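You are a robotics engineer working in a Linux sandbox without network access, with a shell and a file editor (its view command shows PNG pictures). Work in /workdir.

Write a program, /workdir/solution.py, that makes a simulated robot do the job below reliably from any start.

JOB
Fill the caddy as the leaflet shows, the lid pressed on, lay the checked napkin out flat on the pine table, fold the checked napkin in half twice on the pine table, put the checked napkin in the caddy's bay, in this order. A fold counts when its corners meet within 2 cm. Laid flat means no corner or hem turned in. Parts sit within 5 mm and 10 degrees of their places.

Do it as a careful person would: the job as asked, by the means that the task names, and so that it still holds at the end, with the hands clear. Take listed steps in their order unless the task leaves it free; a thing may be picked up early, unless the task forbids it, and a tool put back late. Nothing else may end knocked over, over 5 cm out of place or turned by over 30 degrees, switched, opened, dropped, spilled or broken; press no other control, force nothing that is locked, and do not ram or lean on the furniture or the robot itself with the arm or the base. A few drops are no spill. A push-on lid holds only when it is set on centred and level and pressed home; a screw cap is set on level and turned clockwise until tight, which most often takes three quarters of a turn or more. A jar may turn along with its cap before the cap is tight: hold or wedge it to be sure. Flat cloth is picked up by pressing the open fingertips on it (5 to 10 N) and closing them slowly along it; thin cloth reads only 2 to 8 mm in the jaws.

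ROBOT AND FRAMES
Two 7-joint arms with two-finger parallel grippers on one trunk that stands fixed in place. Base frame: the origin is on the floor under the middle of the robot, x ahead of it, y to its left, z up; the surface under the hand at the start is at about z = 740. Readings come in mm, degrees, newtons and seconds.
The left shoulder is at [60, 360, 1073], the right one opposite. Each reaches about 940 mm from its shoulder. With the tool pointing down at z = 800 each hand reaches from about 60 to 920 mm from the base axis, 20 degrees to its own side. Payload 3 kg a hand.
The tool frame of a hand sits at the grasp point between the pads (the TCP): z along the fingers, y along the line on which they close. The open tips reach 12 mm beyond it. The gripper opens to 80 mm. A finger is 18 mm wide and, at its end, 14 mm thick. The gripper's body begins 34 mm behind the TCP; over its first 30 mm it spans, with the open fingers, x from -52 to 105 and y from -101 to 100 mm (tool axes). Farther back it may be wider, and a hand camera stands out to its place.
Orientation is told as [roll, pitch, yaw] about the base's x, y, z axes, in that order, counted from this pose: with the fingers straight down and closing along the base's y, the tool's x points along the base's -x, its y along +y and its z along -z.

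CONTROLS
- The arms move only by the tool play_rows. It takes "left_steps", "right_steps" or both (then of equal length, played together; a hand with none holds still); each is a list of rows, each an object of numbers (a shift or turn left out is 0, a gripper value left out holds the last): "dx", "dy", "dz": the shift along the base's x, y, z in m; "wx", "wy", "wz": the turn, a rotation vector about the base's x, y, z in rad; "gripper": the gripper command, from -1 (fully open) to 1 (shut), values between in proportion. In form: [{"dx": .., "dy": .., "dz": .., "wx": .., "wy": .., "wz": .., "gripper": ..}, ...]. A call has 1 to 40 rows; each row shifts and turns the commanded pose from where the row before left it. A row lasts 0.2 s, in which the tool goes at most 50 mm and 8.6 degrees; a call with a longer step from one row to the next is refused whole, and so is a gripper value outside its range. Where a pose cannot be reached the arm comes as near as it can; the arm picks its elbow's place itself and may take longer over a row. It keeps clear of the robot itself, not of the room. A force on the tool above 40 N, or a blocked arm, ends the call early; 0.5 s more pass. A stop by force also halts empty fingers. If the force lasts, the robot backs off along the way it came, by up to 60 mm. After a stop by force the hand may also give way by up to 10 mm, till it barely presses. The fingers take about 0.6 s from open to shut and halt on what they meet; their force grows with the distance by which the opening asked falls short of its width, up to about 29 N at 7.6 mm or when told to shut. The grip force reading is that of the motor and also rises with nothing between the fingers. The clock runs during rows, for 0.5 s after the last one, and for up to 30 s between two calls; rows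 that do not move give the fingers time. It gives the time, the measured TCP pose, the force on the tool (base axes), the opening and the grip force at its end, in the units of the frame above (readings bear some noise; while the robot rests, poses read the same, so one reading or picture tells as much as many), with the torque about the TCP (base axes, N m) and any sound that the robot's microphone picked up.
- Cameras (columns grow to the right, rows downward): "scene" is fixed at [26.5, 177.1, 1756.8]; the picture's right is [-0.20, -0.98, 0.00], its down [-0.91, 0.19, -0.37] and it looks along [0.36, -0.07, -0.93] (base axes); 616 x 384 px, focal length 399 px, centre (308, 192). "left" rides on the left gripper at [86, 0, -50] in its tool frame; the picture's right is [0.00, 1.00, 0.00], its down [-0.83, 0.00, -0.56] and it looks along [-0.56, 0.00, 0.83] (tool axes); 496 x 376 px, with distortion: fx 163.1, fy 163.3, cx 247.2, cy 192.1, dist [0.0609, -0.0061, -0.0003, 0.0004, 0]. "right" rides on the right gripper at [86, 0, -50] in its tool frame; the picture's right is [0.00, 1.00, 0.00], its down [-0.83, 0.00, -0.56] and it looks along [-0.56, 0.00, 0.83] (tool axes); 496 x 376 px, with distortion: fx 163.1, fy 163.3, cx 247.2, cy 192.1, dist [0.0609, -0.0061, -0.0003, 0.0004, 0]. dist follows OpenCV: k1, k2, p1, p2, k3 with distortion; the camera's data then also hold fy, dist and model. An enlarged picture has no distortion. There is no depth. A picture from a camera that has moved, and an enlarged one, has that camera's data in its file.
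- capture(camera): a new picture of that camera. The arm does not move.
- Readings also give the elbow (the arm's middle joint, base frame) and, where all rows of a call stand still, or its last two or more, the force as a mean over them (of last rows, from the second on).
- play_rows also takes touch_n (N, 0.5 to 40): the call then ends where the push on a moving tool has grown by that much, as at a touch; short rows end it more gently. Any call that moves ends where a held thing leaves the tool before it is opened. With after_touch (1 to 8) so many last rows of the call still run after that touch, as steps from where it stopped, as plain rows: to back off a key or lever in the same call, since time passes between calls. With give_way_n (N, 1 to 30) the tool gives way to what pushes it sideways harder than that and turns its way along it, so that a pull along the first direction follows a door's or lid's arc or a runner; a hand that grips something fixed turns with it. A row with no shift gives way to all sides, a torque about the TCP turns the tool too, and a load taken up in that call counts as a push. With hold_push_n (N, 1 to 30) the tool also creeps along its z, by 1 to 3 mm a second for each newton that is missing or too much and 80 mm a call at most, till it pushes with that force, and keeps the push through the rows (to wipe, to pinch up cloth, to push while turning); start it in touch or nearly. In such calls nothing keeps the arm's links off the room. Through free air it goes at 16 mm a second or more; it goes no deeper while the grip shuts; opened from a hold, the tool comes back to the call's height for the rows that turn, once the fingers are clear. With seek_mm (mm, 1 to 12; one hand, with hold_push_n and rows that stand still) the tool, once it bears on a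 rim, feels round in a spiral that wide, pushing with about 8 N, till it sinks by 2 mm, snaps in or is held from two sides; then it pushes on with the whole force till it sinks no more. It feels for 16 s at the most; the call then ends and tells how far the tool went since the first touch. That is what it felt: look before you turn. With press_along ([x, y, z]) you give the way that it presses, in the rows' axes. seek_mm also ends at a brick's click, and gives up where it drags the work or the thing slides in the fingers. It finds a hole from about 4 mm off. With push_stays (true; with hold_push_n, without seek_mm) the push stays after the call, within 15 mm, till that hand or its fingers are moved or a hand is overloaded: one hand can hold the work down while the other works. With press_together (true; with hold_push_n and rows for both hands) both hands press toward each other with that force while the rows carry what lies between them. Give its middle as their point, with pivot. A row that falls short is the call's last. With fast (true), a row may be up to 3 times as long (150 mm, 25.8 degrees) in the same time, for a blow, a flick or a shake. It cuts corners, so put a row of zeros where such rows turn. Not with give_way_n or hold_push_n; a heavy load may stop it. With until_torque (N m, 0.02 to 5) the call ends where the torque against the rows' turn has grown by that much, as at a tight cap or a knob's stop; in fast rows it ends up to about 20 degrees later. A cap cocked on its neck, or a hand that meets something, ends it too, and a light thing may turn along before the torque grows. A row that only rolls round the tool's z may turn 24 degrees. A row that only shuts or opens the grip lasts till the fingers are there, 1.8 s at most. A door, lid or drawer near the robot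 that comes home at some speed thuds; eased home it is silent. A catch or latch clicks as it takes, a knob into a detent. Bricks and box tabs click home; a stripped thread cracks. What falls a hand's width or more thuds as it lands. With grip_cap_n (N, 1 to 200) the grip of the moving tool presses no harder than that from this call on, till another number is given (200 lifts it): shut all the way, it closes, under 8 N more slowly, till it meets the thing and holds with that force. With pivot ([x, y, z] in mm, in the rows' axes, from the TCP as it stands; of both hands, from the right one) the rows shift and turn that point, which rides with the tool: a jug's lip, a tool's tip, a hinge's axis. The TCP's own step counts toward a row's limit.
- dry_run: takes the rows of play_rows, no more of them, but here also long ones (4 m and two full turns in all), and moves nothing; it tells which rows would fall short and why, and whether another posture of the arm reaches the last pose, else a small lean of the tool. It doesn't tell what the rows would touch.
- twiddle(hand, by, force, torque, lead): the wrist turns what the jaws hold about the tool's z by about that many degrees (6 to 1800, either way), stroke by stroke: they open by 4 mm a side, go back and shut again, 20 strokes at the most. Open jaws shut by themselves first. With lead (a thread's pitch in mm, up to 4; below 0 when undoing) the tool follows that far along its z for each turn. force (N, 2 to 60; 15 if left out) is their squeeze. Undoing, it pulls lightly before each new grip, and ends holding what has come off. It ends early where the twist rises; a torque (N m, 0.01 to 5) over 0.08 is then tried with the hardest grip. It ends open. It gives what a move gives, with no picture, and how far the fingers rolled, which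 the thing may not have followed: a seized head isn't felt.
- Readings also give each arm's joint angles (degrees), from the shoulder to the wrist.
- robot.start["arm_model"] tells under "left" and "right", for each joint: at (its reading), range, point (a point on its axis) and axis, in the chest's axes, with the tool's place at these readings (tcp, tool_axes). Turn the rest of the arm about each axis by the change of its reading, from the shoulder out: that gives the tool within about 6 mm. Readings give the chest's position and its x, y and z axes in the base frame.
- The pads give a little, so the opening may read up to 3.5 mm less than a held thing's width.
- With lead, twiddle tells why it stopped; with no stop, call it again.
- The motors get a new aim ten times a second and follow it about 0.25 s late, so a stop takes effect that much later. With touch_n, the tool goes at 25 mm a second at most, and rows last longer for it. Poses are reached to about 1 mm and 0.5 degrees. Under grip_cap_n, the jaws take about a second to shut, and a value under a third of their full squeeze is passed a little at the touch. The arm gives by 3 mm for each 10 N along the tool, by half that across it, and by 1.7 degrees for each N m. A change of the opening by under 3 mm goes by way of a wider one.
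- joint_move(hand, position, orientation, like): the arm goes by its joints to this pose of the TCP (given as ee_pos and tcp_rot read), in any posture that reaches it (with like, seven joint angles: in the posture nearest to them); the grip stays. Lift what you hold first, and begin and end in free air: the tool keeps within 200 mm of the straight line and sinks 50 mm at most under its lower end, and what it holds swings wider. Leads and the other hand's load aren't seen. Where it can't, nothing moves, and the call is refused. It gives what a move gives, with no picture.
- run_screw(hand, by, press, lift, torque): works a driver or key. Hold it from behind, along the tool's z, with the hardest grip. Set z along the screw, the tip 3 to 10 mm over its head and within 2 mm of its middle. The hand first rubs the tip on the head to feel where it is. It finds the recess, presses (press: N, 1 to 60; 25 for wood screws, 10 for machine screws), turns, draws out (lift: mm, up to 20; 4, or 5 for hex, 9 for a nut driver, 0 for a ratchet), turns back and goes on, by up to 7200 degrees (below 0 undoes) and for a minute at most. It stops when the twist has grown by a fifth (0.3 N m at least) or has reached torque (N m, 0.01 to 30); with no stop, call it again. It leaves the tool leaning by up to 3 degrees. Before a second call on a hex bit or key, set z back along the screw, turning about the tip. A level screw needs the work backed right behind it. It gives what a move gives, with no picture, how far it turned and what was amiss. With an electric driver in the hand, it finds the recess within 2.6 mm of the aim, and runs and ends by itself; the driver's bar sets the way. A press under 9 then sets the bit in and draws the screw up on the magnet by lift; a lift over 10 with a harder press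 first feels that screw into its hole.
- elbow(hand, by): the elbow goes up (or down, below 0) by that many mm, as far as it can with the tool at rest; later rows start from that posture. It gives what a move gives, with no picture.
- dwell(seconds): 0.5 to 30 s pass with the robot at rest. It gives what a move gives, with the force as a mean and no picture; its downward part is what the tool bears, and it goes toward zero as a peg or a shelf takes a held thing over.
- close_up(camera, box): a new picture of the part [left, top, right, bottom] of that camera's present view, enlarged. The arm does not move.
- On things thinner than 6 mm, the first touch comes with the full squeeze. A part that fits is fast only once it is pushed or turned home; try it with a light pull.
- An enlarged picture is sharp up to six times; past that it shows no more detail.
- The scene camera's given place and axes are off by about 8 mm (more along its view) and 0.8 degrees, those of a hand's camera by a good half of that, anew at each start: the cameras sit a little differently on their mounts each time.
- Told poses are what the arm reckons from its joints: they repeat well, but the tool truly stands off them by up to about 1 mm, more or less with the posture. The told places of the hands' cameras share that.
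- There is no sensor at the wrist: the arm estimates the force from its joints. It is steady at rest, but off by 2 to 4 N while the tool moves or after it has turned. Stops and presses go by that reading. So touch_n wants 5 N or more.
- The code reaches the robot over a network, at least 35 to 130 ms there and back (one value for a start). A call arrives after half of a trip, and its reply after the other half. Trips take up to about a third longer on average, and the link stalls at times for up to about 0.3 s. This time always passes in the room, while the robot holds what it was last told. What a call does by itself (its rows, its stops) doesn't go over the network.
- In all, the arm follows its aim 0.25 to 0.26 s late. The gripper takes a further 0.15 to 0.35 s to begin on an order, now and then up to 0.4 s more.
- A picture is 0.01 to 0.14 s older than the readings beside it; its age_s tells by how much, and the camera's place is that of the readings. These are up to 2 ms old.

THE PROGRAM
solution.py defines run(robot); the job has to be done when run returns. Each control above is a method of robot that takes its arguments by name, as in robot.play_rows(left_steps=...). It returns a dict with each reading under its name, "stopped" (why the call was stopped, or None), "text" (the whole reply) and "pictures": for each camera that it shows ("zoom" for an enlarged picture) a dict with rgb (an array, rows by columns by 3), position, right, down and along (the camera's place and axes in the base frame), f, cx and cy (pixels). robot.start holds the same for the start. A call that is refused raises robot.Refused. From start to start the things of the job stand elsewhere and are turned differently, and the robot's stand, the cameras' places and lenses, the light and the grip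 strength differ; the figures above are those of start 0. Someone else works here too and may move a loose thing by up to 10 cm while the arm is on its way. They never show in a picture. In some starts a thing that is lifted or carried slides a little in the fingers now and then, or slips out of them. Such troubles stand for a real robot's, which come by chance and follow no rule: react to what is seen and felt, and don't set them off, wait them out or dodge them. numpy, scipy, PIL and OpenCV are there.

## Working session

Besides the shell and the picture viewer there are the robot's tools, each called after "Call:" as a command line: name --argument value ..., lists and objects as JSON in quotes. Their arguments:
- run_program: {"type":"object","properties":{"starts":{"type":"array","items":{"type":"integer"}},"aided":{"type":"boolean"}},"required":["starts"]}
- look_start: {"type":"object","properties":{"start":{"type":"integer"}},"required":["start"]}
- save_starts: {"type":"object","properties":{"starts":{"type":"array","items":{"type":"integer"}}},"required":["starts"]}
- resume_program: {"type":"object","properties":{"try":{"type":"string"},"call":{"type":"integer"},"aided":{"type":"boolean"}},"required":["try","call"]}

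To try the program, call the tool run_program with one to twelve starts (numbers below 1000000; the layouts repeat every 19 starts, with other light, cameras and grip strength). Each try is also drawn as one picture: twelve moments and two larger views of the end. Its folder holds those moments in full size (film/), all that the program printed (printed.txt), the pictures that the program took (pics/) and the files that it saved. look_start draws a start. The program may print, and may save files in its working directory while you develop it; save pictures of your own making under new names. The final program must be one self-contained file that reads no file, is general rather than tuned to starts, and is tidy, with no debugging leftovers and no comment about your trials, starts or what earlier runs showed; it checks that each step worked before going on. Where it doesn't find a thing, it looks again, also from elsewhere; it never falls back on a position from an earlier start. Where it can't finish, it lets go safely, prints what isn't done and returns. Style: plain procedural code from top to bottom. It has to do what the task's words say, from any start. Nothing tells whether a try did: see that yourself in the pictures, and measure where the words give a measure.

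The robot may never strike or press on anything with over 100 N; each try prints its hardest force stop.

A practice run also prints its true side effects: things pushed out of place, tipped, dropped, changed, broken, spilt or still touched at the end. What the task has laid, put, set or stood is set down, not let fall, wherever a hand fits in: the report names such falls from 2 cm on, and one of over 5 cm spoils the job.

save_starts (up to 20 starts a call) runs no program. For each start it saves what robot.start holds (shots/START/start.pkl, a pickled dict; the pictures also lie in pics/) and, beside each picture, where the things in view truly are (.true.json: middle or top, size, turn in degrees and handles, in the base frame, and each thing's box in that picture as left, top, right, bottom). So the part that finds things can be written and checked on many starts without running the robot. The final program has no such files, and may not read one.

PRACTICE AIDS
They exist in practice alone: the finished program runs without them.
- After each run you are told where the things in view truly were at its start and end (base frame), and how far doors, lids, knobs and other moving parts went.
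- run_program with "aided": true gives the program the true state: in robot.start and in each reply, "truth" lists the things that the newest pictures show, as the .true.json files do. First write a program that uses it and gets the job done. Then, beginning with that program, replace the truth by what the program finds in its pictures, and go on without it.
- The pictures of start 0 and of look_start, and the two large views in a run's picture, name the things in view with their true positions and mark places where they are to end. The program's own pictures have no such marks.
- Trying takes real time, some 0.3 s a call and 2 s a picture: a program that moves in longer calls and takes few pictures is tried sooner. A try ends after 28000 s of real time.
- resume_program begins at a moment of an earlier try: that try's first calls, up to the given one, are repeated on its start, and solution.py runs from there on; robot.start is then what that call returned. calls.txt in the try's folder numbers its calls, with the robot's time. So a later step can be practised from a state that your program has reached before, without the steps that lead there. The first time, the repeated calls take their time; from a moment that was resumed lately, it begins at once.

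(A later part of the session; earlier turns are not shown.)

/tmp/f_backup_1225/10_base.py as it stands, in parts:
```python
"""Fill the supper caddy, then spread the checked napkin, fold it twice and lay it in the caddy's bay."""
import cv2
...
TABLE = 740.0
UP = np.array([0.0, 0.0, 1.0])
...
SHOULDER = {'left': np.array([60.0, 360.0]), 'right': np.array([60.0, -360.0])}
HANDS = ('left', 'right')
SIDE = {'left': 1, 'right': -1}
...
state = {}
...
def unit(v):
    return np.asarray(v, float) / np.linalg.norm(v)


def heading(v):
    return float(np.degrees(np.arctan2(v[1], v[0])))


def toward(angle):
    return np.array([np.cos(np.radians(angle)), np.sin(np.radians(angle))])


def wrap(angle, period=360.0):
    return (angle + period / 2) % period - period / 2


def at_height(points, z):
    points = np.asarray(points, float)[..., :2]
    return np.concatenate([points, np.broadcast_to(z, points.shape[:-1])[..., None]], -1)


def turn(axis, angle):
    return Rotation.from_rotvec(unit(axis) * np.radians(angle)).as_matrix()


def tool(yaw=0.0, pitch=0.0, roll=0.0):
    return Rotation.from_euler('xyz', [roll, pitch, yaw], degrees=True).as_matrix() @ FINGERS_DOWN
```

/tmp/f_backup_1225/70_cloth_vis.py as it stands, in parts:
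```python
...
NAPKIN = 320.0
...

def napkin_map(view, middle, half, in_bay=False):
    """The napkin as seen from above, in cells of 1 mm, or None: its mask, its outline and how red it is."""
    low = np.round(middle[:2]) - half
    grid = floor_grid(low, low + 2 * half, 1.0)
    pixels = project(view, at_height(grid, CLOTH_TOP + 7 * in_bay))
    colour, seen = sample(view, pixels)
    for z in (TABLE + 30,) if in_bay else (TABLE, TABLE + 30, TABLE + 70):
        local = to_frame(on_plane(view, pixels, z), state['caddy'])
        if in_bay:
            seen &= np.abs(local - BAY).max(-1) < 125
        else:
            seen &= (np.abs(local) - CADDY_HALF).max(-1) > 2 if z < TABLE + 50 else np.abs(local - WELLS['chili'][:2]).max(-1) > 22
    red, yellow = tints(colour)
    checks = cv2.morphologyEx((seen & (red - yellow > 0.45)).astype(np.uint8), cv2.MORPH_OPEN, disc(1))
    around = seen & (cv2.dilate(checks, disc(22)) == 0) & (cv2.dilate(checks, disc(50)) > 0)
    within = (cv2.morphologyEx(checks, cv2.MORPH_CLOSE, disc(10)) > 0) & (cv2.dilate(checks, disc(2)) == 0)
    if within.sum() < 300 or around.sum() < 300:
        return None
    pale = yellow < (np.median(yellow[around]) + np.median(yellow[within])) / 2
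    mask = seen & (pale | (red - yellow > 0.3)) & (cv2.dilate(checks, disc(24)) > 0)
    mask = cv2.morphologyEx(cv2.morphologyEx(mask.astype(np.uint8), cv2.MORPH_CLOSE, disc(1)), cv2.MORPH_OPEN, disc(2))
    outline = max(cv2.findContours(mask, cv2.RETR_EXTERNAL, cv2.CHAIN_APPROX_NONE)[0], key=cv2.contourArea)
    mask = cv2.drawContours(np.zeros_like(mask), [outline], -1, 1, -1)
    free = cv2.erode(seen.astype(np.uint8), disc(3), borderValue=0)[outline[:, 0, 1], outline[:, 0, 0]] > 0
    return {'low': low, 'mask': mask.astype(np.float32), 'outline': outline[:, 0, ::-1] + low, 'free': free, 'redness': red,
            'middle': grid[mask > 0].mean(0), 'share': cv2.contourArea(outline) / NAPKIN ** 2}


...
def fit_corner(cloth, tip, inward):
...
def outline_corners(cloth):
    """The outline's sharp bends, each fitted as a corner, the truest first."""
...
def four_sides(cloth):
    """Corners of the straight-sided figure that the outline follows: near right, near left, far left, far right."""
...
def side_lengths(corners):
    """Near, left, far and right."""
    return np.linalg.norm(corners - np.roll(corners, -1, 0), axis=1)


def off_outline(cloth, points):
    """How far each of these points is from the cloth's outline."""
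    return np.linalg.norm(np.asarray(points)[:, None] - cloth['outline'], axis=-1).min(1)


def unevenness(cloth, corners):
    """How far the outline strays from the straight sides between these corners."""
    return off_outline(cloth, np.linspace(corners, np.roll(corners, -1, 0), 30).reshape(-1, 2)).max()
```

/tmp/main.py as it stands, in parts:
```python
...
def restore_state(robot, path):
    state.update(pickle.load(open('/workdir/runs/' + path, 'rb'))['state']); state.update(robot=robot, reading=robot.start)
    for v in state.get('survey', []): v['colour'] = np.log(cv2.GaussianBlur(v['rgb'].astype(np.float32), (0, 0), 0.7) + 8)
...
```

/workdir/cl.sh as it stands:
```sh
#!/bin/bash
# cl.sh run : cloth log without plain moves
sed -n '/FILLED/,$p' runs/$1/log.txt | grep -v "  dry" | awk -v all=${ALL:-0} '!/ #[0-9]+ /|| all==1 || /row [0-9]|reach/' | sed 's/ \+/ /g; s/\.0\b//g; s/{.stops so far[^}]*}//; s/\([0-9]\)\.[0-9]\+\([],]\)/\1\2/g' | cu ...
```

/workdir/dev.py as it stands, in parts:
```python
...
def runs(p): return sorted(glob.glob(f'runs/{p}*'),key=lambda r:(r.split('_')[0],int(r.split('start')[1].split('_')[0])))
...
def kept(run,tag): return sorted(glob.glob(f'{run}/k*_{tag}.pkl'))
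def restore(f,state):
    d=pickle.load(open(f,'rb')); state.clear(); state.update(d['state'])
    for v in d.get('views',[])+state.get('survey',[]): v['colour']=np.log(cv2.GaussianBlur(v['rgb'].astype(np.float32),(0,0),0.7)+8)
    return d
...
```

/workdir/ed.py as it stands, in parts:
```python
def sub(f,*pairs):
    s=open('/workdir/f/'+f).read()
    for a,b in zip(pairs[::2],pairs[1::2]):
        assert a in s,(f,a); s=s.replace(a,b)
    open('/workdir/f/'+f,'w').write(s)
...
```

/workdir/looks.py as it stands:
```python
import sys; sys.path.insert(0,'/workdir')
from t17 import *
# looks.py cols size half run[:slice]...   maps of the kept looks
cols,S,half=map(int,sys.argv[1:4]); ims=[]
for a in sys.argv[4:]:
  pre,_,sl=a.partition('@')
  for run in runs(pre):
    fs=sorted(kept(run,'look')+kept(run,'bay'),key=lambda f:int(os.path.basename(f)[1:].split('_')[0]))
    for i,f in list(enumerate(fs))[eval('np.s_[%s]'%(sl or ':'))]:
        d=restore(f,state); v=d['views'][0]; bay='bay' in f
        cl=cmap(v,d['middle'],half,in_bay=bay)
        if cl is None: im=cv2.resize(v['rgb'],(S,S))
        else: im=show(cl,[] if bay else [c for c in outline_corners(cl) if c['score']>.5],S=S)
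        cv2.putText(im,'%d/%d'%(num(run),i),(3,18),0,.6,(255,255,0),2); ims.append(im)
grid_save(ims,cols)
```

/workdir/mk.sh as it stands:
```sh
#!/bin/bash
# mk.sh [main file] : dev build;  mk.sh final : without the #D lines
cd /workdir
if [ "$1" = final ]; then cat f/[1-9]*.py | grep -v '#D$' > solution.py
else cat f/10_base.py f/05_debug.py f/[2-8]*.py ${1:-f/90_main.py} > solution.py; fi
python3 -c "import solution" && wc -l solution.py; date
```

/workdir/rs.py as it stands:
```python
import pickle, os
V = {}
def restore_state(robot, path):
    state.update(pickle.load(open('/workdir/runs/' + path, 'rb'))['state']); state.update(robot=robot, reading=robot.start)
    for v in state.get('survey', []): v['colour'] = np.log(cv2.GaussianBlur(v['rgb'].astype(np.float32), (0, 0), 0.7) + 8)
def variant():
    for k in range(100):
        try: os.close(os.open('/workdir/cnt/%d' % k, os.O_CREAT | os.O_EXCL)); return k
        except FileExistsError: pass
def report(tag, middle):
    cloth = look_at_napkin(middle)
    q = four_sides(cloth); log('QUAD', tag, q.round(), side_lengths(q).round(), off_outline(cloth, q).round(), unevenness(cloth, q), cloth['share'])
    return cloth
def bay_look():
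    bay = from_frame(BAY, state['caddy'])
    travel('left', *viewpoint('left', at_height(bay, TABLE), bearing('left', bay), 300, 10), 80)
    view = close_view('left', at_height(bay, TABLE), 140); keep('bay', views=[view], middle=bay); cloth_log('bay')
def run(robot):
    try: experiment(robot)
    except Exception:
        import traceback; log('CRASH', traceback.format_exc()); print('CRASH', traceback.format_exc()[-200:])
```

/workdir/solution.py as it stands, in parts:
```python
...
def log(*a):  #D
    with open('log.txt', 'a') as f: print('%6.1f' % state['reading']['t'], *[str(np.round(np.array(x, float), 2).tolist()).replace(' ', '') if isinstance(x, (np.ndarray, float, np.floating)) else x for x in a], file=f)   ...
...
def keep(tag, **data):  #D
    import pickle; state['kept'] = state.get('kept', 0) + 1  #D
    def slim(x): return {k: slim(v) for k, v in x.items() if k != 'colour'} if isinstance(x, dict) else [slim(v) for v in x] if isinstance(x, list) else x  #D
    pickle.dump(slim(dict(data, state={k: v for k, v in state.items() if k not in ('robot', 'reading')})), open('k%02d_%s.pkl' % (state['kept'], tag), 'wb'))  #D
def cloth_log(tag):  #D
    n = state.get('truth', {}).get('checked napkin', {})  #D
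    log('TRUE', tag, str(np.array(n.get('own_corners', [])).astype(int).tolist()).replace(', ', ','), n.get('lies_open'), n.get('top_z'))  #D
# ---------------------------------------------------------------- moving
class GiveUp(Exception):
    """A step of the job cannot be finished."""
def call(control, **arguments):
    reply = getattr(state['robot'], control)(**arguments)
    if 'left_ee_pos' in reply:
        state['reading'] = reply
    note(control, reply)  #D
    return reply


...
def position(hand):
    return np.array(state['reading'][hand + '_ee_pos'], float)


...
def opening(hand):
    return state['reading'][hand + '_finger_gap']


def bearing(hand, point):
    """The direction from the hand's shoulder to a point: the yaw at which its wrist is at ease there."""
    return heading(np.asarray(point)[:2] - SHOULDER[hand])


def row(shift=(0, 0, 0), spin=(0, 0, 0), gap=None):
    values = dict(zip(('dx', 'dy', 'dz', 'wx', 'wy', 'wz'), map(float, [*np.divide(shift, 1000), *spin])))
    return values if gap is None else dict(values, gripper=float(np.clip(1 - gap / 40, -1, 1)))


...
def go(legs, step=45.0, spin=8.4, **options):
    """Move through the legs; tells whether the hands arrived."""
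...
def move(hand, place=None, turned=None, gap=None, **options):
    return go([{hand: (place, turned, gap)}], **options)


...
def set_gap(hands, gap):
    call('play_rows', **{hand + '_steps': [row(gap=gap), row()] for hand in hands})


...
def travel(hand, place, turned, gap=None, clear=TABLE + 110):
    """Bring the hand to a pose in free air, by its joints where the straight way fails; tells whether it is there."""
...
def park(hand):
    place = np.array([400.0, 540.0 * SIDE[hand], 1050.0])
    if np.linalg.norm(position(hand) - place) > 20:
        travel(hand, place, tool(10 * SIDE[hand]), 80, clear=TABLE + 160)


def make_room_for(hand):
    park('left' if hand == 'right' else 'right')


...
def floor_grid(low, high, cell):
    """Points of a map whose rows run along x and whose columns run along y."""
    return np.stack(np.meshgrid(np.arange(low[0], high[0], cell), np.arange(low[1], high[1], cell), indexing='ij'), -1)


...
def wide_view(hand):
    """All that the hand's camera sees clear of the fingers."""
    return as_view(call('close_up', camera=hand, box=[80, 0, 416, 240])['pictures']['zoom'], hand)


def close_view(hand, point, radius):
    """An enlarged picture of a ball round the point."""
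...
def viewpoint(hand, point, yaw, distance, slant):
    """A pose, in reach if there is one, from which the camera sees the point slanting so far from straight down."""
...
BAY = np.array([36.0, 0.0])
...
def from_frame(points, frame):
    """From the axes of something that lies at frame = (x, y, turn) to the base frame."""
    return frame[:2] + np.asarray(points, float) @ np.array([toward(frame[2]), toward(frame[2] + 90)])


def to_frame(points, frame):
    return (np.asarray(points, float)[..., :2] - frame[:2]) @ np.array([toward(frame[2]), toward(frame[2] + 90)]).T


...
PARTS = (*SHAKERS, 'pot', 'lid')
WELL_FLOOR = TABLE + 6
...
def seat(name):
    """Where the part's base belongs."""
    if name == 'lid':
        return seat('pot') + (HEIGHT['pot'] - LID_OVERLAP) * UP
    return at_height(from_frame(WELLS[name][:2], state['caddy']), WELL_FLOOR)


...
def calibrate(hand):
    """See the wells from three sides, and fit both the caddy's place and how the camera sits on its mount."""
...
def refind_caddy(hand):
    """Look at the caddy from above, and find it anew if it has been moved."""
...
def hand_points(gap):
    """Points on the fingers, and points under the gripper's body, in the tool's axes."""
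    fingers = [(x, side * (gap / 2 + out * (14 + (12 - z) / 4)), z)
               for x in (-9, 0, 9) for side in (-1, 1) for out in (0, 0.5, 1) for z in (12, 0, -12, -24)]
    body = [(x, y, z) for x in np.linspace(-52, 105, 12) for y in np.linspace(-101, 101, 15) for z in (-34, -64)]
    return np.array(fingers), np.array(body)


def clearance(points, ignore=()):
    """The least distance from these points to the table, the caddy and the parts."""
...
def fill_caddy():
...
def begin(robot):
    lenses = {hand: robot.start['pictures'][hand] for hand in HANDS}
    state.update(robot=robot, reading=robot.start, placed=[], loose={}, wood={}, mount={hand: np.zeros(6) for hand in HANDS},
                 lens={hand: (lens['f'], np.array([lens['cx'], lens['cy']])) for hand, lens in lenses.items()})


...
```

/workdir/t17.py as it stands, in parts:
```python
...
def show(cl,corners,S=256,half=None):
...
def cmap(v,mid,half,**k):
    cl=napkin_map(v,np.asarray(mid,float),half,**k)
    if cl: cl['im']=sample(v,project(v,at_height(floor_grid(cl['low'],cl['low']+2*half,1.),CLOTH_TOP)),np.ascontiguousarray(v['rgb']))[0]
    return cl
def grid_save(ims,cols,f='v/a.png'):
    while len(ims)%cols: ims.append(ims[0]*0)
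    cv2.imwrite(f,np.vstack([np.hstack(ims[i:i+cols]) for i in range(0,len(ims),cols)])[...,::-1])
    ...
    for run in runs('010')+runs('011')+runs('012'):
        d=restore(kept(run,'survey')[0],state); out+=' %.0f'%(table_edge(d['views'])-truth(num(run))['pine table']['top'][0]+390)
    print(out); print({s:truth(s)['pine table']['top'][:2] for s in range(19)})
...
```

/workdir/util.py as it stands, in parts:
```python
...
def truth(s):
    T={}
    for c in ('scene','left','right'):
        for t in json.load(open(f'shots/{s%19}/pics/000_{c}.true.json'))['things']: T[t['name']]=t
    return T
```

```bash
cd /workdir && cat ed.py; ls -t /tmp/bash_jobs.$UID | head -3; ls /tmp/bash_jobs.$UID/$(ls -t /tmp/bash_jobs.$UID | sed -n 2p)
```

```text
def sub(f,*pairs):
    s=open('/workdir/f/'+f).read()
    for a,b in zip(pairs[::2],pairs[1::2]):
        assert a in s,(f,a); s=s.replace(a,b)
    open('/workdir/f/'+f,'w').write(s)
def between(f,a,b,new):
    s=open('/workdir/f/'+f).read(); i=s.index(a); j=s.index(b,i) if b else len(s)
    open('/workdir/f/'+f,'w').write(s[:i]+new+s[j:])
471465eadd2f
471465eadd2f
```

```bash
cd /workdir && cat > f/80_napkin.py <<'E'
# ---------------------------------------------------------------- handling cloth

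PRESS_HEIGHT = TABLE + 10
LAYER = 3.0


def look_at_napkin(layers=1):
    """The map of the whole napkin, from above the place where it should be or else from places round it."""
    make_room_for('left')
    middle, partial = state['napkin'], None
    searches = [middle + way for way in ((0, 250), (150, 0), (0, -250))]
    for _ in range(5):
        travel('left', *viewpoint('left', at_height(middle + [30, 0], TABLE), 0, 375, 10), 80)
        cloth = napkin_map(wide_view('left'), middle, 300)
        if cloth and cloth['free'].all():
            radius = np.linalg.norm(cloth['outline'] - cloth['middle'], axis=1).max()
            view = close_view('left', at_height(cloth['middle'], TABLE), 0.9 * radius + 20)
            closer = napkin_map(view, cloth['middle'], int(radius) + 60, LAYER * (layers - 1))
            keep('look', views=[view], middle=cloth['middle']); cloth_log('look')  #D
            state['napkin'] = cloth['middle']
            return closer if closer and closer['free'].all() else cloth
        log('not whole', cloth and cloth['middle'])  #D
        partial = cloth or partial
        if cloth is None and not searches:
            break
        middle = cloth['middle'] if cloth else searches.pop(0)
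    if partial is None:
        raise GiveUp('the napkin was not found')
    state['napkin'] = partial['middle']
    return partial


def corner_closely(hand, corner):
    """The corner as the hand's camera sees it now in an enlarged picture; as before if it sees no cloth."""
    view = close_view(hand, at_height(corner['tip'] + 15 * toward(corner['inward']), TABLE), 55)
    cloth = napkin_map(view, corner['tip'], 90)
    if cloth is None:
        return corner
    fits = [fit_corner(cloth, corner['tip'], corner['inward'])]
    fits += [fit for fit in outline_corners(cloth) if np.linalg.norm(fit['tip'] - corner['tip']) < 20]
    return max(fits, key=lambda fit: fit['score'])


def lies_still(hand, cloth, point, radius, slack):
    """Whether the hand's camera sees the napkin's outline round this point where it was."""
    now = napkin_map(wide_view(hand), point, radius + 40)
    edge = [] if now is None else now['outline'][now['free'] & (np.linalg.norm(now['outline'] - point, axis=1) < radius)]
    log('   still', hand, len(edge), len(edge) and np.percentile(off_outline(cloth, edge), [50, 70, 88]))  #D
    return len(edge) > 30 and np.percentile(off_outline(cloth, edge), 70 if radius < 100 else 88) < slack


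def hover(grips, gap=80):
    """Bring the hands over their points; grips maps hands to (point, orientation)."""
    return all(travel(hand, at_height(point, TABLE + 80), turned, gap, clear=TABLE + 130) for hand, (point, turned) in grips.items())


def press_on(grips, gap):
    """Set the fingertips down on the cloth."""
    arrived = go([{hand: (at_height(point, TABLE + 45), turned, gap) for hand, (point, turned) in grips.items()},
                  {hand: (at_height(point, TABLE + 22),) for hand, (point, _) in grips.items()}], step=20)
    for _ in range(2 * arrived):
        if go([{hand: (at_height(point, PRESS_HEIGHT),) for hand, (point, _) in grips.items()}], step=3):
            break
    return arrived and all(position(hand)[2] < PRESS_HEIGHT + 14 for hand in grips)


def pinch(grips, gap, creep=None):
    """Press the open fingertips on the cloth, shut them slowly and lift a little; tells whether all hold cloth.

    A hand that is given a direction to creep in goes that way as it shuts, so that its leading finger stays put."""
    if not press_on(grips, gap):
        return False
    for width in np.linspace(gap, 0, int(gap // 7) + 1)[1:]:
        shifts = {hand: at_height((creep or {}).get(hand, np.zeros(2)) * (gap - width) / 2, 0) for hand in grips}
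        for _ in range(3):
            if state['reading']['stopped']:
                shifts = {hand: shifts[hand] - np.clip(position(hand)[2] - PRESS_HEIGHT - 1, 0, 3) * UP for hand in grips}
            if not call('play_rows', **{hand + '_steps': [row(shifts[hand]), row(gap=width)] for hand in grips})['stopped']:
                break
            shifts = dict.fromkeys(grips, np.zeros(3))
        gap = width
    go([{hand: (at_height(position(hand), PRESS_HEIGHT + 20),) for hand in grips}], step=10)
    log('pinch', *[opening(hand) for hand in grips])  #D
    return holds_cloth(grips)


def holds_cloth(hands):
    return all(0.9 < opening(hand) < 16 for hand in hands)


def withdraw(hands):
    for _ in range(3):
        if go([{hand: (position(hand) + 20 * UP,) for hand in hands},
               {hand: (at_height(position(hand), max(position(hand)[2] + 20, TABLE + 110)),) for hand in hands}], step=20):
            break


def release(hands):
    set_gap(hands, 24)
    withdraw(hands)


def drag(start, end):
    """Press the shut fingertips of the left hand on the cloth and draw it along."""
    nearest = min(np.linalg.norm(point - SHOULDER['left']) for point in np.linspace(start, end, 5))
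    turned = tool(bearing('left', start), np.clip((320 - nearest) / 4, 0, 20))
    tips = 12 * turned[:2, 2]
    if hover({'left': (start - tips, turned)}, 0) and press_on({'left': (start - tips, turned)}, 0):
        for _ in range(4):
            if move('left', at_height(end - tips, PRESS_HEIGHT), step=12) or position('left')[2] > PRESS_HEIGHT + 8:
                break
    withdraw(['left'])


def smooth(tip, inward, start, layers=1):
    """Stroke the shut fingertips of the left hand outward over a corner, just above the cloth, and press its tip down."""
    height, way = PRESS_HEIGHT + 3 + LAYER * layers, toward(inward)
    if hover({'left': (tip + start * way, tool(wrap(inward + 60, 180) - 60))}, 0):
        go([{'left': (at_height(tip + start * way, height + 1),)}, {'left': (at_height(tip + 8 * way, height),)}], step=12)
        move('left', at_height(position('left'), PRESS_HEIGHT + 1), step=3)
    withdraw(['left'])


def take_corners(cloth, pair):
    """Pinch a corner across its tip with each hand, each after a last look; tells whether both are held."""
    grips = {}
    for hand, corner in pair.items():
        if not hover({hand: (corner['tip'], tool(corner['inward']))}) or not lies_still(hand, cloth, corner['tip'], 55, 24):
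            return False
        seen = corner_closely(hand, corner) if corner['score'] > 0.6 else corner
        seen = seen if seen['score'] > 0.6 else corner
        grips[hand] = (seen['tip'] + 14 * toward(seen['inward']), tool(seen['inward']))
    return pinch(grips, 42)


def take_edges(cloth, edges, bite, radius):
    """Pinch the cloth's edge with the outer finger on the table; edges maps hands to (point, inward direction, yaw).

    A hand at the end of its reach leans outward, about the line on which its fingers close."""
    gap, grips = bite + 12, {}
    for hand, (point, inward, yaw) in edges.items():
        lean = np.clip((np.linalg.norm(point - SHOULDER[hand]) - 775) / 2.5, 0, 15)
        turned = turn(at_height(toward(heading(inward) + 90), 0), -2) @ tool(yaw, -lean)
        grips[hand] = (point + (bite - gap / 2) * inward - 12 * turned[:2, 2], turned)
    return (hover(grips) and all(lies_still(hand, cloth, edges[hand][0], radius, 14) for hand in edges)
            and pinch(grips, gap, {hand: edges[hand][1] for hand in edges}))


# ---------------------------------------------------------------- laying the napkin out

def work_corner():
    """Where the napkin's near right corner is to lie: on the table, in reach and clear of the caddy."""
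    y = max(state['caddy'][1] + 215, state['first caddy'][1] + 215, *(seat(name)[1] + 140 for name in PARTS))
    inner_reach = np.sqrt(max(0, 303 ** 2 - (y + NAPKIN - 10 - SHOULDER['left'][1]) ** 2))
    return np.array([max(state['near'] + 10, SHOULDER['left'][0] + inner_reach), y])


def near_left_end(cloth):
    return cloth['outline'][np.argmax(cloth['outline'] @ toward(135))]


def stand_in(cloth, tip, inward):
    """A point of the outline that is to be taken like a corner."""
    close = cloth['outline'][np.linalg.norm(cloth['outline'] - tip, axis=1) < 45]
    inside = unit(close.mean(0) - tip + 0.05 * (cloth['middle'] - tip))
    return {'tip': tip + 18 * inside - 14 * toward(inward), 'edge': tip, 'inward': inward, 'score': 0.0, 'dyed': (2, 2)}


def hem_end(cloth, corner, sense, corners):
    """The other end of the hem that leaves this corner, counterclockwise if sense is 1.

    Also gives how sure that end is, and how straight the hem."""
    points = np.roll(cloth['outline'], -np.argmin(off_points(cloth['outline'], corner['tip'])), 0)
    points = np.concatenate([points[:1], points[1:][::sense][7::8]])
    walked = np.cumsum(np.linalg.norm(np.diff(points, axis=0, prepend=points[:1]), axis=1))
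    chords, ends = off_points(points, corner['tip']), []
    for other in corners:
        at, way = np.argmin(off_points(points, other['tip'])), heading(other['tip'] - corner['tip'])
        first, second = (corner, other)[::sense]
        slants = wrap(corner['inward'] - way - 25 * sense), wrap(other['inward'] - way - 155 * sense)
        if abs(walked[at] - NAPKIN) < 45 and tuple(second['dyed']) == (first['dyed'][1], 1 - first['dyed'][0]) and np.abs(slants).max() < 60:
            ends.append((other, other['score'] - abs(walked[at] - NAPKIN) / 200, chords[at] / walked[at]))
    at = np.argmax((chords - 0.7 * np.maximum(0, walked - NAPKIN + 20)) * (np.abs(walked - NAPKIN + 40) < 55))
    straight = chords[at] / max(walked[at], 1)
    passed = any(off_points(points[4:max(4, at - 4)], other['tip']).min(initial=99) < 12 for other in corners if other['score'] > 0.7)
    ends.append((stand_in(cloth, points[at], heading(corner['tip'] - points[at]) - 30 * sense),
                 0.3 * straight * (1 + straight ** 8) * (1 - 0.8 * passed), straight))
    return max(ends, key=lambda end: end[1])


def hem_pairs(cloth, corners):
    """Ways to take a hem by its ends: (merit, whether the napkin is turned over by it, the ends by hand)."""
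    pairs = []
    for corner in corners + [stand_in(cloth, near_left_end(cloth), -50)]:
        for sense in (1, -1):
            other, sure, straight = hem_end(cloth, corner, sense, corners)
            first, second = (corner, other)[::sense]
            way = heading(second['tip'] - first['tip'])
            far = -15 < way < 135
            if straight > 0.9 if far else -150 < way < -30:
                pair = dict(zip(HANDS, (second, first) if far else (first, second)))
                beyond = sum(max(0, np.linalg.norm(pair[hand]['tip'] - SHOULDER[hand]) - 820) for hand in HANDS)
                pairs.append((max(corner['score'], 0.45) ** 2 * sure * (1 + 0.5 * far) / (1 + beyond / 60), far, pair))
    return sorted(pairs, key=lambda pair: -pair[0])


def bring_in_reach(pair, far):
    """Drag one of the corners to where both hands can take them side by side; tells whether that was needed."""
    work, tips = work_corner(), {hand: pair[hand]['tip'] + 12 * toward(pair[hand]['inward']) for hand in HANDS}
    bodies = {hand: at_height(tips[hand], PRESS_HEIGHT + 4) + np.concatenate(hand_points(42)) @ tool(pair[hand]['inward']).T for hand in HANDS}
    crowded = np.linalg.norm(bodies['left'][:, None] - bodies['right'], axis=-1).min() < 45 or (tips['left'] - tips['right'])[1] < 130
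    for hand, other in (('right', 'left'), ('left', 'right')):
        if (crowded and hand == 'left' and not far or not 297 < np.linalg.norm(tips[hand] - SHOULDER[hand]) < (815 if far else 788)
                or tips[hand][0] < state['near'] - 30 or clearance(bodies[hand]) < 2):
            spots = floor_grid((state['near'], work[1] - 20), work + (340, 480), 10.0).reshape(-1, 2)
            costs = off_points(spots, tips[hand]) + 9 * np.maximum(0, np.abs(off_points(spots, SHOULDER[hand]) - 545) - 220)
            if hand == 'left':
                costs += 5 * np.maximum(0, 280 - off_points(spots, tips[other])) + 5 * np.maximum(0, 220 - (spots - tips[other])[:, 1])
            inside = 12 * toward(pair[hand]['inward'])
            log('drag', hand, tips[hand], spots[np.argmin(costs)])  #D
            drag(tips[hand] + inside, spots[np.argmin(costs)] + inside)
            return True
    return False


def take_far_hem(cloth, pair):
    ends = {hand: pair[hand].get('edge', pair[hand]['tip']) for hand in HANDS}
    along = unit(ends['left'] - ends['right'])
    inward = toward(heading(along) + 90)
    return take_edges(cloth, {hand: (ends[hand] - 14 * SIDE[hand] * along, inward, heading(along) - 90 - 90 * SIDE[hand])
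                              for hand in HANDS}, 22, 50)


def spread(far):
    """Lift the napkin by the held ends of a hem, draw that straight, and lay the napkin down from far to near."""
    work = work_corner()

    def both(x, z, half, tilt=0):
        return {hand: (np.array([work[0] + x, work[1] + NAPKIN / 2 + SIDE[hand] * half, z]),
                       turn((0, 1, 0), -tilt) @ tool(-SIDE[hand] * (90 if far else 45))) for hand in HANDS}

    half = min(135, np.linalg.norm(position('left') - position('right')) / 2)
    go([{hand: (position(hand) + 60 * UP,) for hand in HANDS}, both(230, 1095, half, 25)], step=30)
    if holds_cloth(HANDS):
        call('play_rows', **{hand + '_steps': [row([0, 3 * SIDE[hand], 0])] * int((160 - half) / 3) for hand in HANDS}, touch_n=6)
        half = (position('left')[1] - position('right')[1]) / 2 - 1.5
    log('half', half, holds_cloth(HANDS))  #D
    landing = [both(335, 1075, half, 30), both(200, 905, half, 25), both(80, 790, half),
               both(26, TABLE + 24, half, -15) if far else both(10, TABLE + 16, half)]
    if not go(landing, step=25):
        go(landing[-1:], step=25)
    set_gap(HANDS, 20 if far else 24)
    if far:
        go([both(-15, TABLE + 23, half, -15)], step=12)
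    withdraw(HANDS)
    state['napkin'] = work + NAPKIN / 2


def hang_out(point):
    """Pinch the top layer here, lift it till the napkin hangs free, and trail it out over the table."""
    work, grips = work_corner(), {'left': (point, tool(bearing('left', point)))}
    if hover(grips) and pinch(grips, 42):
        go([{'left': (at_height(point, TABLE + 200),)}, {'left': (at_height(work + (230, 110), TABLE + 440), tool(-40))},
            {'left': (at_height(work + (260, 50), TABLE + 400),)}, {'left': (at_height(work + (130, 260), TABLE + 110),)},
            {'left': (at_height(work + (40, 390), TABLE + 18),)}], step=30)
        state['napkin'] = work + (150, 220)
    release(grips)


def has_shape(cloth, sides, slack):
    """Whether the outline is a rectangle with these sides, the near one and the left one."""
    square = four_sides(cloth)
    log('QUAD', square.round(), side_lengths(square).round(), off_outline(cloth, square).round(), unevenness(cloth, square), cloth['share'])  #D
    return (np.abs(side_lengths(square) - np.tile(sides, 2)).max() < slack and unevenness(cloth, square) < 0.7 * slack
            and abs(np.linalg.norm(square[0] - square[2]) - np.linalg.norm(square[1] - square[3])) < 2 * slack)


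def true_corners(cloth):
    corners = [corner_closely('left', corner) for corner in outline_corners(cloth)[:5] if corner['score'] > 0.3]
    log('corners', *['%d,%d>%d:%d/%d%d' % (*c['tip'], c['inward'], 100 * c['score'], *c['dyed']) for c in corners])  #D
    return [corner for corner in corners if corner['score'] > 0.55]


def lay_flat():
    """Spread the napkin and smooth its corners until it is seen to lie flat at the work place; gives its map."""
    spreads, smoothed, chance = 0, False, np.random.default_rng(1)
    for _ in range(16):
        cloth = look_at_napkin()
        square, corners = four_sides(cloth), true_corners(cloth)
        if cloth['share'] > 0.9 and np.linalg.norm(square[:2] - work_corner() - [[0, 0], [0, NAPKIN]], axis=1).max() < 45:
            scores = [max((corner['score'] for corner in corners if np.linalg.norm(corner['tip'] - tip) < 12), default=0) for tip in square]
            log('scores', np.array(scores))  #D
            if has_shape(cloth, (NAPKIN, NAPKIN), 14) and min(scores) > (0.55 if smoothed else 0.84):
                return cloth
            if not smoothed and np.abs(side_lengths(square) - NAPKIN).max() < 16:
                for tip, score, missing in zip(square, scores, off_outline(cloth, square)):
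                    if score <= 0.84:
                        smooth(tip, heading(cloth['middle'] - tip), 40 + 2 * missing)
                smoothed = True
                continue
        pairs = hem_pairs(cloth, corners)
        log('pairs', *['%d%s:%d,%d-%d,%d' % (100 * m, 'nf'[int(f)], *p['left']['tip'], *p['right']['tip']) for m, f, p in pairs[:4]])  #D
        if spreads > 1:
            refind_caddy('left')
        if not pairs or spreads > 2 and cloth['share'] < 0.8:
            hang_out(0.8 * near_left_end(cloth) + 0.2 * cloth['middle'])
            spreads = 0
            continue
        _, far, pair = max(pairs, key=lambda pair: pair[0] * chance.uniform(1, max(1, spreads)))
        if bring_in_reach(pair, far):
            continue
        if take_far_hem(cloth, pair) if far else take_corners(cloth, pair):
            spread(far)
            spreads, smoothed = spreads + 1, False
        else:
            release(HANDS)
    raise GiveUp('the napkin does not lie flat')


# ---------------------------------------------------------------- folding and stowing

SHAPES = ((NAPKIN, NAPKIN), (NAPKIN, NAPKIN / 2), (NAPKIN / 2, NAPKIN / 2))


def fold(cloth, folds):
    """Pinch the napkin on its middle line, lift it till its halves hang side by side, and lay them down together.

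    The first fold leaves its back toward the robot, the second toward the bay. Gives how many folds the napkin
    should have after that, or None if its layers have been pulled apart."""
    if folds == 0:
        offsets, gap, ends = {'left': 135, 'right': -135}, 56, np.append(work_corner() + (230, NAPKIN / 2), 0)
    else:
        offsets, gap, ends = {'left': 0}, 80, np.array([from_frame(BAY, state['caddy'])[0], work_corner()[1] + 205, 90])
    square, top = np.roll(four_sides(cloth), -folds, 0), 215 - gap / 2
    line = np.append(square.mean(0), heading(square[1] + square[2] - square[0] - square[3]) - 90)
    grips = {hand: (from_frame((0, offset), line), tool(line[2] - 90 * SIDE[hand])) for hand, offset in offsets.items()}

    def leg(along, height, tilt):
        return {hand: (at_height(from_frame((along, offset), ends), TABLE + height),
                       turn(at_height(toward(ends[2] - 90), 0), tilt) @ tool(ends[2] - 90 * SIDE[hand])) for hand, offset in offsets.items()}

    if not (hover(grips) and all(lies_still(hand, cloth, line[:2], 260, 14) for hand in grips)):
        return folds
    if not pinch(grips, gap) or folds and opening('left') < 3.4:
        release(grips)
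        return None
    laid = go([{hand: (at_height(point, TABLE + top),) for hand, (point, _) in grips.items()}, leg(0, top, 10), leg(0, top - 15, 10),
               leg(-40, top - 50, 10), leg(-95, 65, 15), leg(40 - top, 26 + 4 * folds, 15)], step=20)
    log('laid', laid, *[opening(hand) for hand in grips])  #D
    if not laid:
        go([leg(40 - top, 30, 15)], step=20)
    set_gap(grips, 20)
    go([leg(-182, 22 + 6 * folds, 10)], step=15)
    withdraw(grips)
    state['napkin'] = from_frame((-80, 0), ends)
    return folds + 1 if laid else None


def fold_twice(cloth):
    """Fold the flat napkin twice, looking at it after each fold; gives its map, or None if a fold is not true."""
    folds = 0
    for _ in range(5):
        folds = fold(cloth, folds)
        if folds is None:
            break
        cloth = look_at_napkin(2 ** folds)
        if not has_shape(cloth, SHAPES[folds], 17):
            break
        if folds == 2:
            return cloth
    return None


def stow(cloth):
    """Take the folded napkin by its back and draw it over the wall into the bay; tells whether it was taken."""
    square = four_sides(cloth)
    start = (square[0] + square[3]) / 2
    along = unit((square[1] + square[2]) / 2 - start)
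    bay, way = from_frame(BAY, state['caddy']), toward(90 + wrap(state['caddy'][2], 90))
    level = tool(heading(way) - 90)
    leaning = turn(at_height(toward(heading(way) - 90), 0), -12) @ level
    taken = take_edges(cloth, {'left': (start, along, heading(along) - 90)}, 32, 120)
    if taken:
        go([{'left': (at_height(start - 10 * along, TABLE + 50),)}, {'left': (at_height(bay + 150 * way, TABLE + 62), level)},
            {'left': (at_height(bay + 60 * way, TABLE + 62), leaning)}, {'left': (at_height(bay - 25 * way, TABLE + 45),)},
            {'left': (at_height(bay - 56 * way, TABLE + 29),)}], step=15)
    release(['left'])
    return taken


def lies_in_bay():
    """Whether the napkin is seen folded and within the bay's walls."""
    bay = at_height(from_frame(BAY, state['caddy']), WELL_FLOOR)
    travel('left', *viewpoint('left', bay, 0, 300, 5), 80)
    view = close_view('left', bay, 140)
    cloth = napkin_map(view, bay, 170, 6 + 3 * LAYER, in_bay=True)
    keep('bay', views=[view], middle=bay); cloth_log('bay')  #D
    if cloth: log('in bay', np.abs(to_frame(cloth['outline'], state['caddy']) - BAY).max(), to_frame(cloth['middle'], state['caddy']) - BAY)  #D
    return cloth is not None and np.abs(to_frame(cloth['outline'], state['caddy']) - BAY).max() < 107 and has_shape(cloth, SHAPES[2], 22)


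def put_in_bay(cloth):
    """Lay the folded napkin in the bay; tells whether it is seen to lie there."""
    for _ in range(4):
        refind_caddy('left')
        if stow(cloth) and lies_in_bay():
            return True
        cloth = look_at_napkin(4)
        if not has_shape(cloth, SHAPES[2], 20):
            break
    return False


E
python3 - <<'E'
from ed import *
sub('10_base.py','def at_height(','''def off_points(points, point):
    return np.linalg.norm(points - point, axis=-1)


def at_height(''')
sub('70_cloth_vis.py','def napkin_map(view, middle, half, in_bay=False):','def napkin_map(view, middle, half, raised=0.0, in_bay=False):','CLOTH_TOP + 7 * in_bay','CLOTH_TOP + raised')
E
cat > f/90_main.py <<'E'
def run(robot):
    begin(robot)
    try:
        calibrate('right')
        calibrate('left')
        state['first caddy'] = state['caddy']
        fill_caddy()
        log('FILLED', state['near'], work_corner())  #D
        state['napkin'] = work_corner() + 150
        for _ in range(3):
            cloth = lay_flat()
            log('FLAT')  #D
            cloth = fold_twice(cloth)
            if cloth and put_in_bay(cloth):
                break
        else:
            raise GiveUp('the napkin is not folded and in the bay')
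        log('DONE')  #D
    except GiveUp as reason:
        print('Not done:', reason)
        log('GIVEUP', reason)  #D
    for hand in HANDS:
        park(hand)
E
./mk.sh; grep -n "near'\]" f/*.py | cut -c1-150; cat > t21.py <<'E'
import sys; sys.path.insert(0,'/workdir')
from t17 import *
import solution as S
ims=[]; seen=set()
def one(f,label):
    d=restore(f,state); S.state.update(state); v=d['views'][0]
    cl=cmap(v,d['middle'],220)
    cs=[c for c in outline_corners(cl)[:5] if c['score']>.55]
    pairs=S.hem_pairs(cl,cs)
    im=show(cl,cs,S=440); P=lambda p: tuple((439-(p-cl['low'])[::-1]).astype(int).tolist())
    if pairs:
        m,far,pair=pairs[0]
        for h in pair:
            c=pair[h]; g=c['tip']+14*toward(c['inward']); cv2.line(im,P(g-21*toward(c['inward']+90)),P(g+21*toward(c['inward']+90)),(255,0,255) if h=='left' else (0,255,255),5)
    for c in d['state']['truth']['checked napkin']['own_corners']: cv2.circle(im,P(np.array(c[:2])),5,(0,0,255),-1)
    cv2.putText(im,label+' '+' '.join('%d%s'%(100*m,'nf'[int(f)]) for m,f,_ in pairs[:3]),(3,28),0,1,(255,255,0),2)
    return cv2.resize(im,(228,228),interpolation=cv2.INTER_AREA)
for run in runs('020')+runs('019')+runs('018')+runs('017')+runs('016')+runs('015')+runs('014'):
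    fs=sorted(kept(run,'look'))
    if not fs or num(run)%19 in seen: continue
    seen.add(num(run)%19); ims.append((num(run)%19,one(fs[0],str(num(run)%19))))
ims=[im for _,im in sorted(ims,key=lambda x:x[0])]
for s,ks in ((72,(1,2,3)),(71,(1,2,3,4,5)),(70,(2,)),(69,(2,)),(68,(1,2))):
    fs=sorted(kept('runs/020_start%d'%s,'look')); ims+=[one(fs[k],'%d/%d'%(s,k)) for k in ks]
grid_save(ims,7)
for s in range(19):
    T=truth(s); c=T['supper caddy']['centre']; near=T['pine table']['top'][0]-390; y=c[1]+215
    x=max(near+60,60+np.sqrt(max(0,303**2-(y+310-360)**2))); print(s,int(near),int(x),int(y),int(np.hypot(x+315-60,y+374)),end=' | ')
E
python3 t21.py
```

```text
1548 solution.py
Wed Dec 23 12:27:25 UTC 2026
f/60_fill.py:219:    state['near'] = min(state['near'], middle_of(name, base, axis)[0])
f/60_fill.py:352:    state['near'] = state['caddy'][0] - 190
f/80_napkin.py:155:    return np.array([max(state['near'] + 10, SHOULDER['left'][0] + inner_reach), y])
f/80_napkin.py:214:                or tips[hand][0] < state['near'] - 30 or clearance(bodies[hand]) < 2):
f/80_napkin.py:215:            spots = floor_grid((state['near'], work[1] - 20), work + (340, 480), 10.0).reshape(-1, 2)
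f/90_main.py:8:        log('FILLED', state['near'], work_corner())  #D
0 255 336 174 806 | 1 305 365 74 764 | 2 355 415 124 834 | 3 255 362 74 762 | 4 305 365 109 785 | 5 355 415 133 840 | 6 305 365 65 759 | 7 305 365 174 827 | 8 305 365 124 795 | 9 305 365 35 742 | 10 305 365 14 731 | 11 305 365 73 764 | 12 355 415 174 865 | 13 255 315 224 826 | 14 355 415 124 834 | 15 305 365 144 807 | 16 305 365 24 736 | 17 305 365 127 797 | 18 305 365 57 755 | 
```

View /workdir/v/a.png

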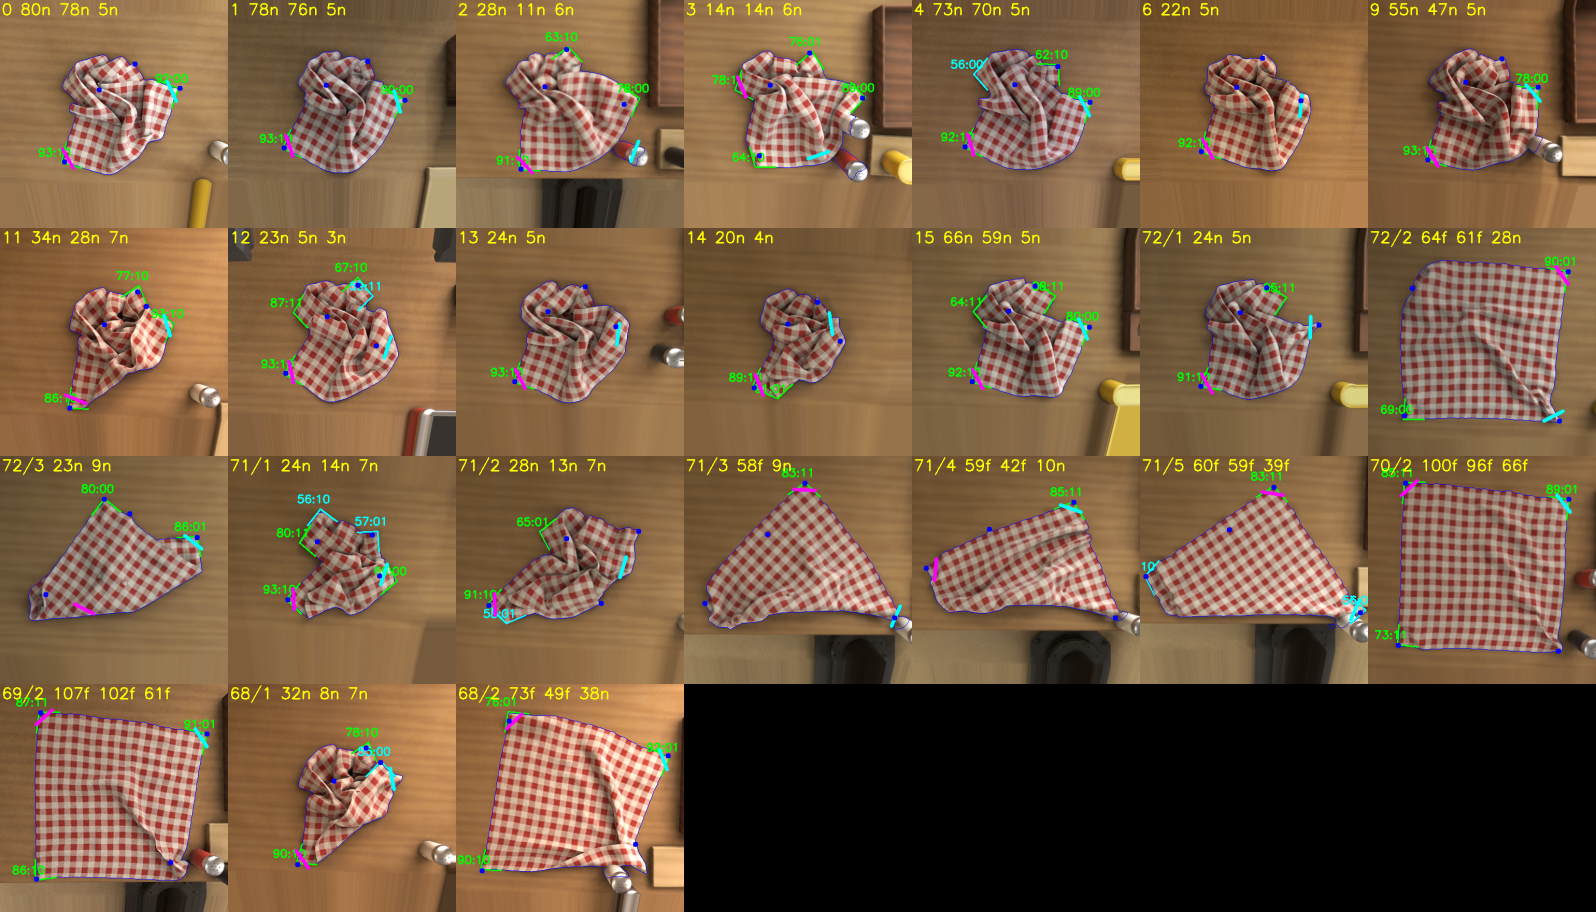

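```bash
cd /workdir && python3 - <<'E'
from ed import *
sub('90_main.py',"        state['napkin'] = work_corner() + 150\n","        state['napkin'] = work_corner() + 150\n        state['near'] = min(state['near'], look_at_napkin()['outline'][:, 0].min())\n")
E
cat > x6.py <<'E'
def experiment(robot):
    restore_state(robot, '020_start58/k11_look.pkl')
    log('FILLED'); state['napkin'] = work_corner() + 160
    cloth = lay_flat(); log('FLAT')
    cloth = fold_twice(cloth)
    q = four_sides(cloth); smooth(q[2], heading(q.mean(0) - q[2]), 35, 4); cloth = look_at_napkin(4)
    log(put_in_bay(cloth))
E
cat rs.py x6.py > /tmp/main.py; ./mk.sh /tmp/main.py
```

```text
1553 solution.py
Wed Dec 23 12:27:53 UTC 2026
```

Call:
resume_program --try "020_start58" --call 56 --aided true

```text
start 58: the program ran to its end; ended at 199 s after 64 calls; force stops 0; side effects: none; picture: runs/029_start58/film.png
truly, at the start (base frame, mm): supper caddy middle [545.0, -141.0, 755.0], turned -90.0 degrees; chili shaker middle [321.0, 58.0, 772.0], turned 103.0 degrees; salt shaker middle [382.0, -105.0, 784.0], turned 91.0 degrees; pepper shaker middle [314.0, -112.0, 772.0], turned -141.0 degrees; butter pot middle [313.0, -287.0, 766.0], turned 72.0 degrees; butter pot lid middle [403.0, -339.0, 753.0], turned -16.0 degrees; checked napkin middle [534.0, 210.0, 755.0], its own corners [[571.0, 241.0, 741.0], [617.0, 161.0, 756.0], [542.0, 89.0, 741.0], [450.0, 322.0, 741.0]], 33% lying open; pine table top [695.0, 150.0, 740.0], turned 90.0 degrees; caddy's bay top [545.0, -105.0, 746.0], turned 90.0 degrees; shaker board middle [369.0, -111.0, 746.0], turned -92.0 degrees
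truly, at the end (base frame, mm): supper caddy middle [545.0, -141.0, 755.0], turned -90.0 degrees; chili shaker middle [321.0, 58.0, 772.0], turned 103.0 degrees; salt shaker middle [382.0, -105.0, 784.0], turned 91.0 degrees; pepper shaker middle [314.0, -112.0, 772.0], turned -141.0 degrees; butter pot middle [313.0, -287.0, 766.0], turned 72.0 degrees; butter pot lid middle [403.0, -339.0, 753.0], turned -16.0 degrees; checked napkin middle [503.0, 237.0, 746.0], its own corners [[563.0, 365.0, 750.0], [580.0, 125.0, 742.0], [592.0, 107.0, 750.0], [566.0, 369.0, 741.0]], 39% lying open; pine table top [695.0, 150.0, 740.0], turned 90.0 degrees; caddy's bay top [545.0, -105.0, 746.0], turned 90.0 degrees; shaker board middle [369.0, -111.0, 746.0], turned -92.0 degrees; caddy leaflet middle [917.0, 128.0, 873.0], turned -91.0 degrees
CRASH oth = look_at_napkin(4)
  File "solution.py", line 1079, in four_sides
    points = cloth['outline'].astype(np.float32)
             ~~~~~^^^^^^^^^^^
TypeError: 'NoneType' object is not subscriptable
```

```bash
cd /workdir; W=150 ./cl.sh 029_start58 | grep -v "elbow\|row [0-9] (.*force"; python3 looks.py 6 266 200 029
```

```text
 87 FILLED
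 88.5 TRUE look [[666,405,749],[676,86,741],[367,72,743],[357,388,755]] 0.95 755
 88.5 corners 676,85>134:94/01 671,411>-132:94/11 350,392>-44:79/10 369,68>44:78/10
 88.5 scores [0,0,0,0]
 88.5 QUAD [[371,66],[352,393],[670,410],[675,91]] [329,319,319,306] [4,1,3,1] 4.65 0.99
 111.1 TRUE look [[666,405,749],[676,86,741],[362,72,742],[350,393,747]] 0.96 749
 111.1 corners 364,69>46:91/00 677,85>135:93/01 671,411>-131:94/11 346,393>-43:87/10
 111.1 scores [0,0,0,0]
 111.1 QUAD [[367,66],[351,394],[671,410],[675,90]] [328,320,320,310] [4,1,2,1] 3.77 1
 111.1 FLAT
 120.3 still left 400 [1,2,2]
 120.3 still right 356 [1,2,2]
 144.9 pinch 2.2 2
 151 laid True 2.2 2
 165.2 #96 {'left hand out of reach, approached as far as the arm can': 'row 1'}
 165.2 TRUE look [[558,404,749],[584,84,743],[598,84,750],[560,407,741]] 0.5 757
 165.2 QUAD [[438,72],[411,397],[569,407],[603,85]] [326,158,324,165] [1,10,10,3] 10.39 0.51
 171.3 still left 436 [1,4,11]
 196.1 pinch 3.2
 199.2 CRASH Traceback (most recent call last):
 File "solution.py", line 1544, in run
 try: experiment(robot)
 ~~~~~~~~~~^^^^^^^
 File "solution.py", line 1552, in experiment
 q = four_sides(cloth); smooth(q[2], heading(q.mean(0) - q[2]), 35, 4); cloth = look_at_napkin(4)
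 File "solution.py", line 1079, in four_sides
 points = cloth['outline'].astype(np.float32)
 ~~~~~^^^^^^^^^^^
TypeError: 'NoneType' object is not subscriptable
```

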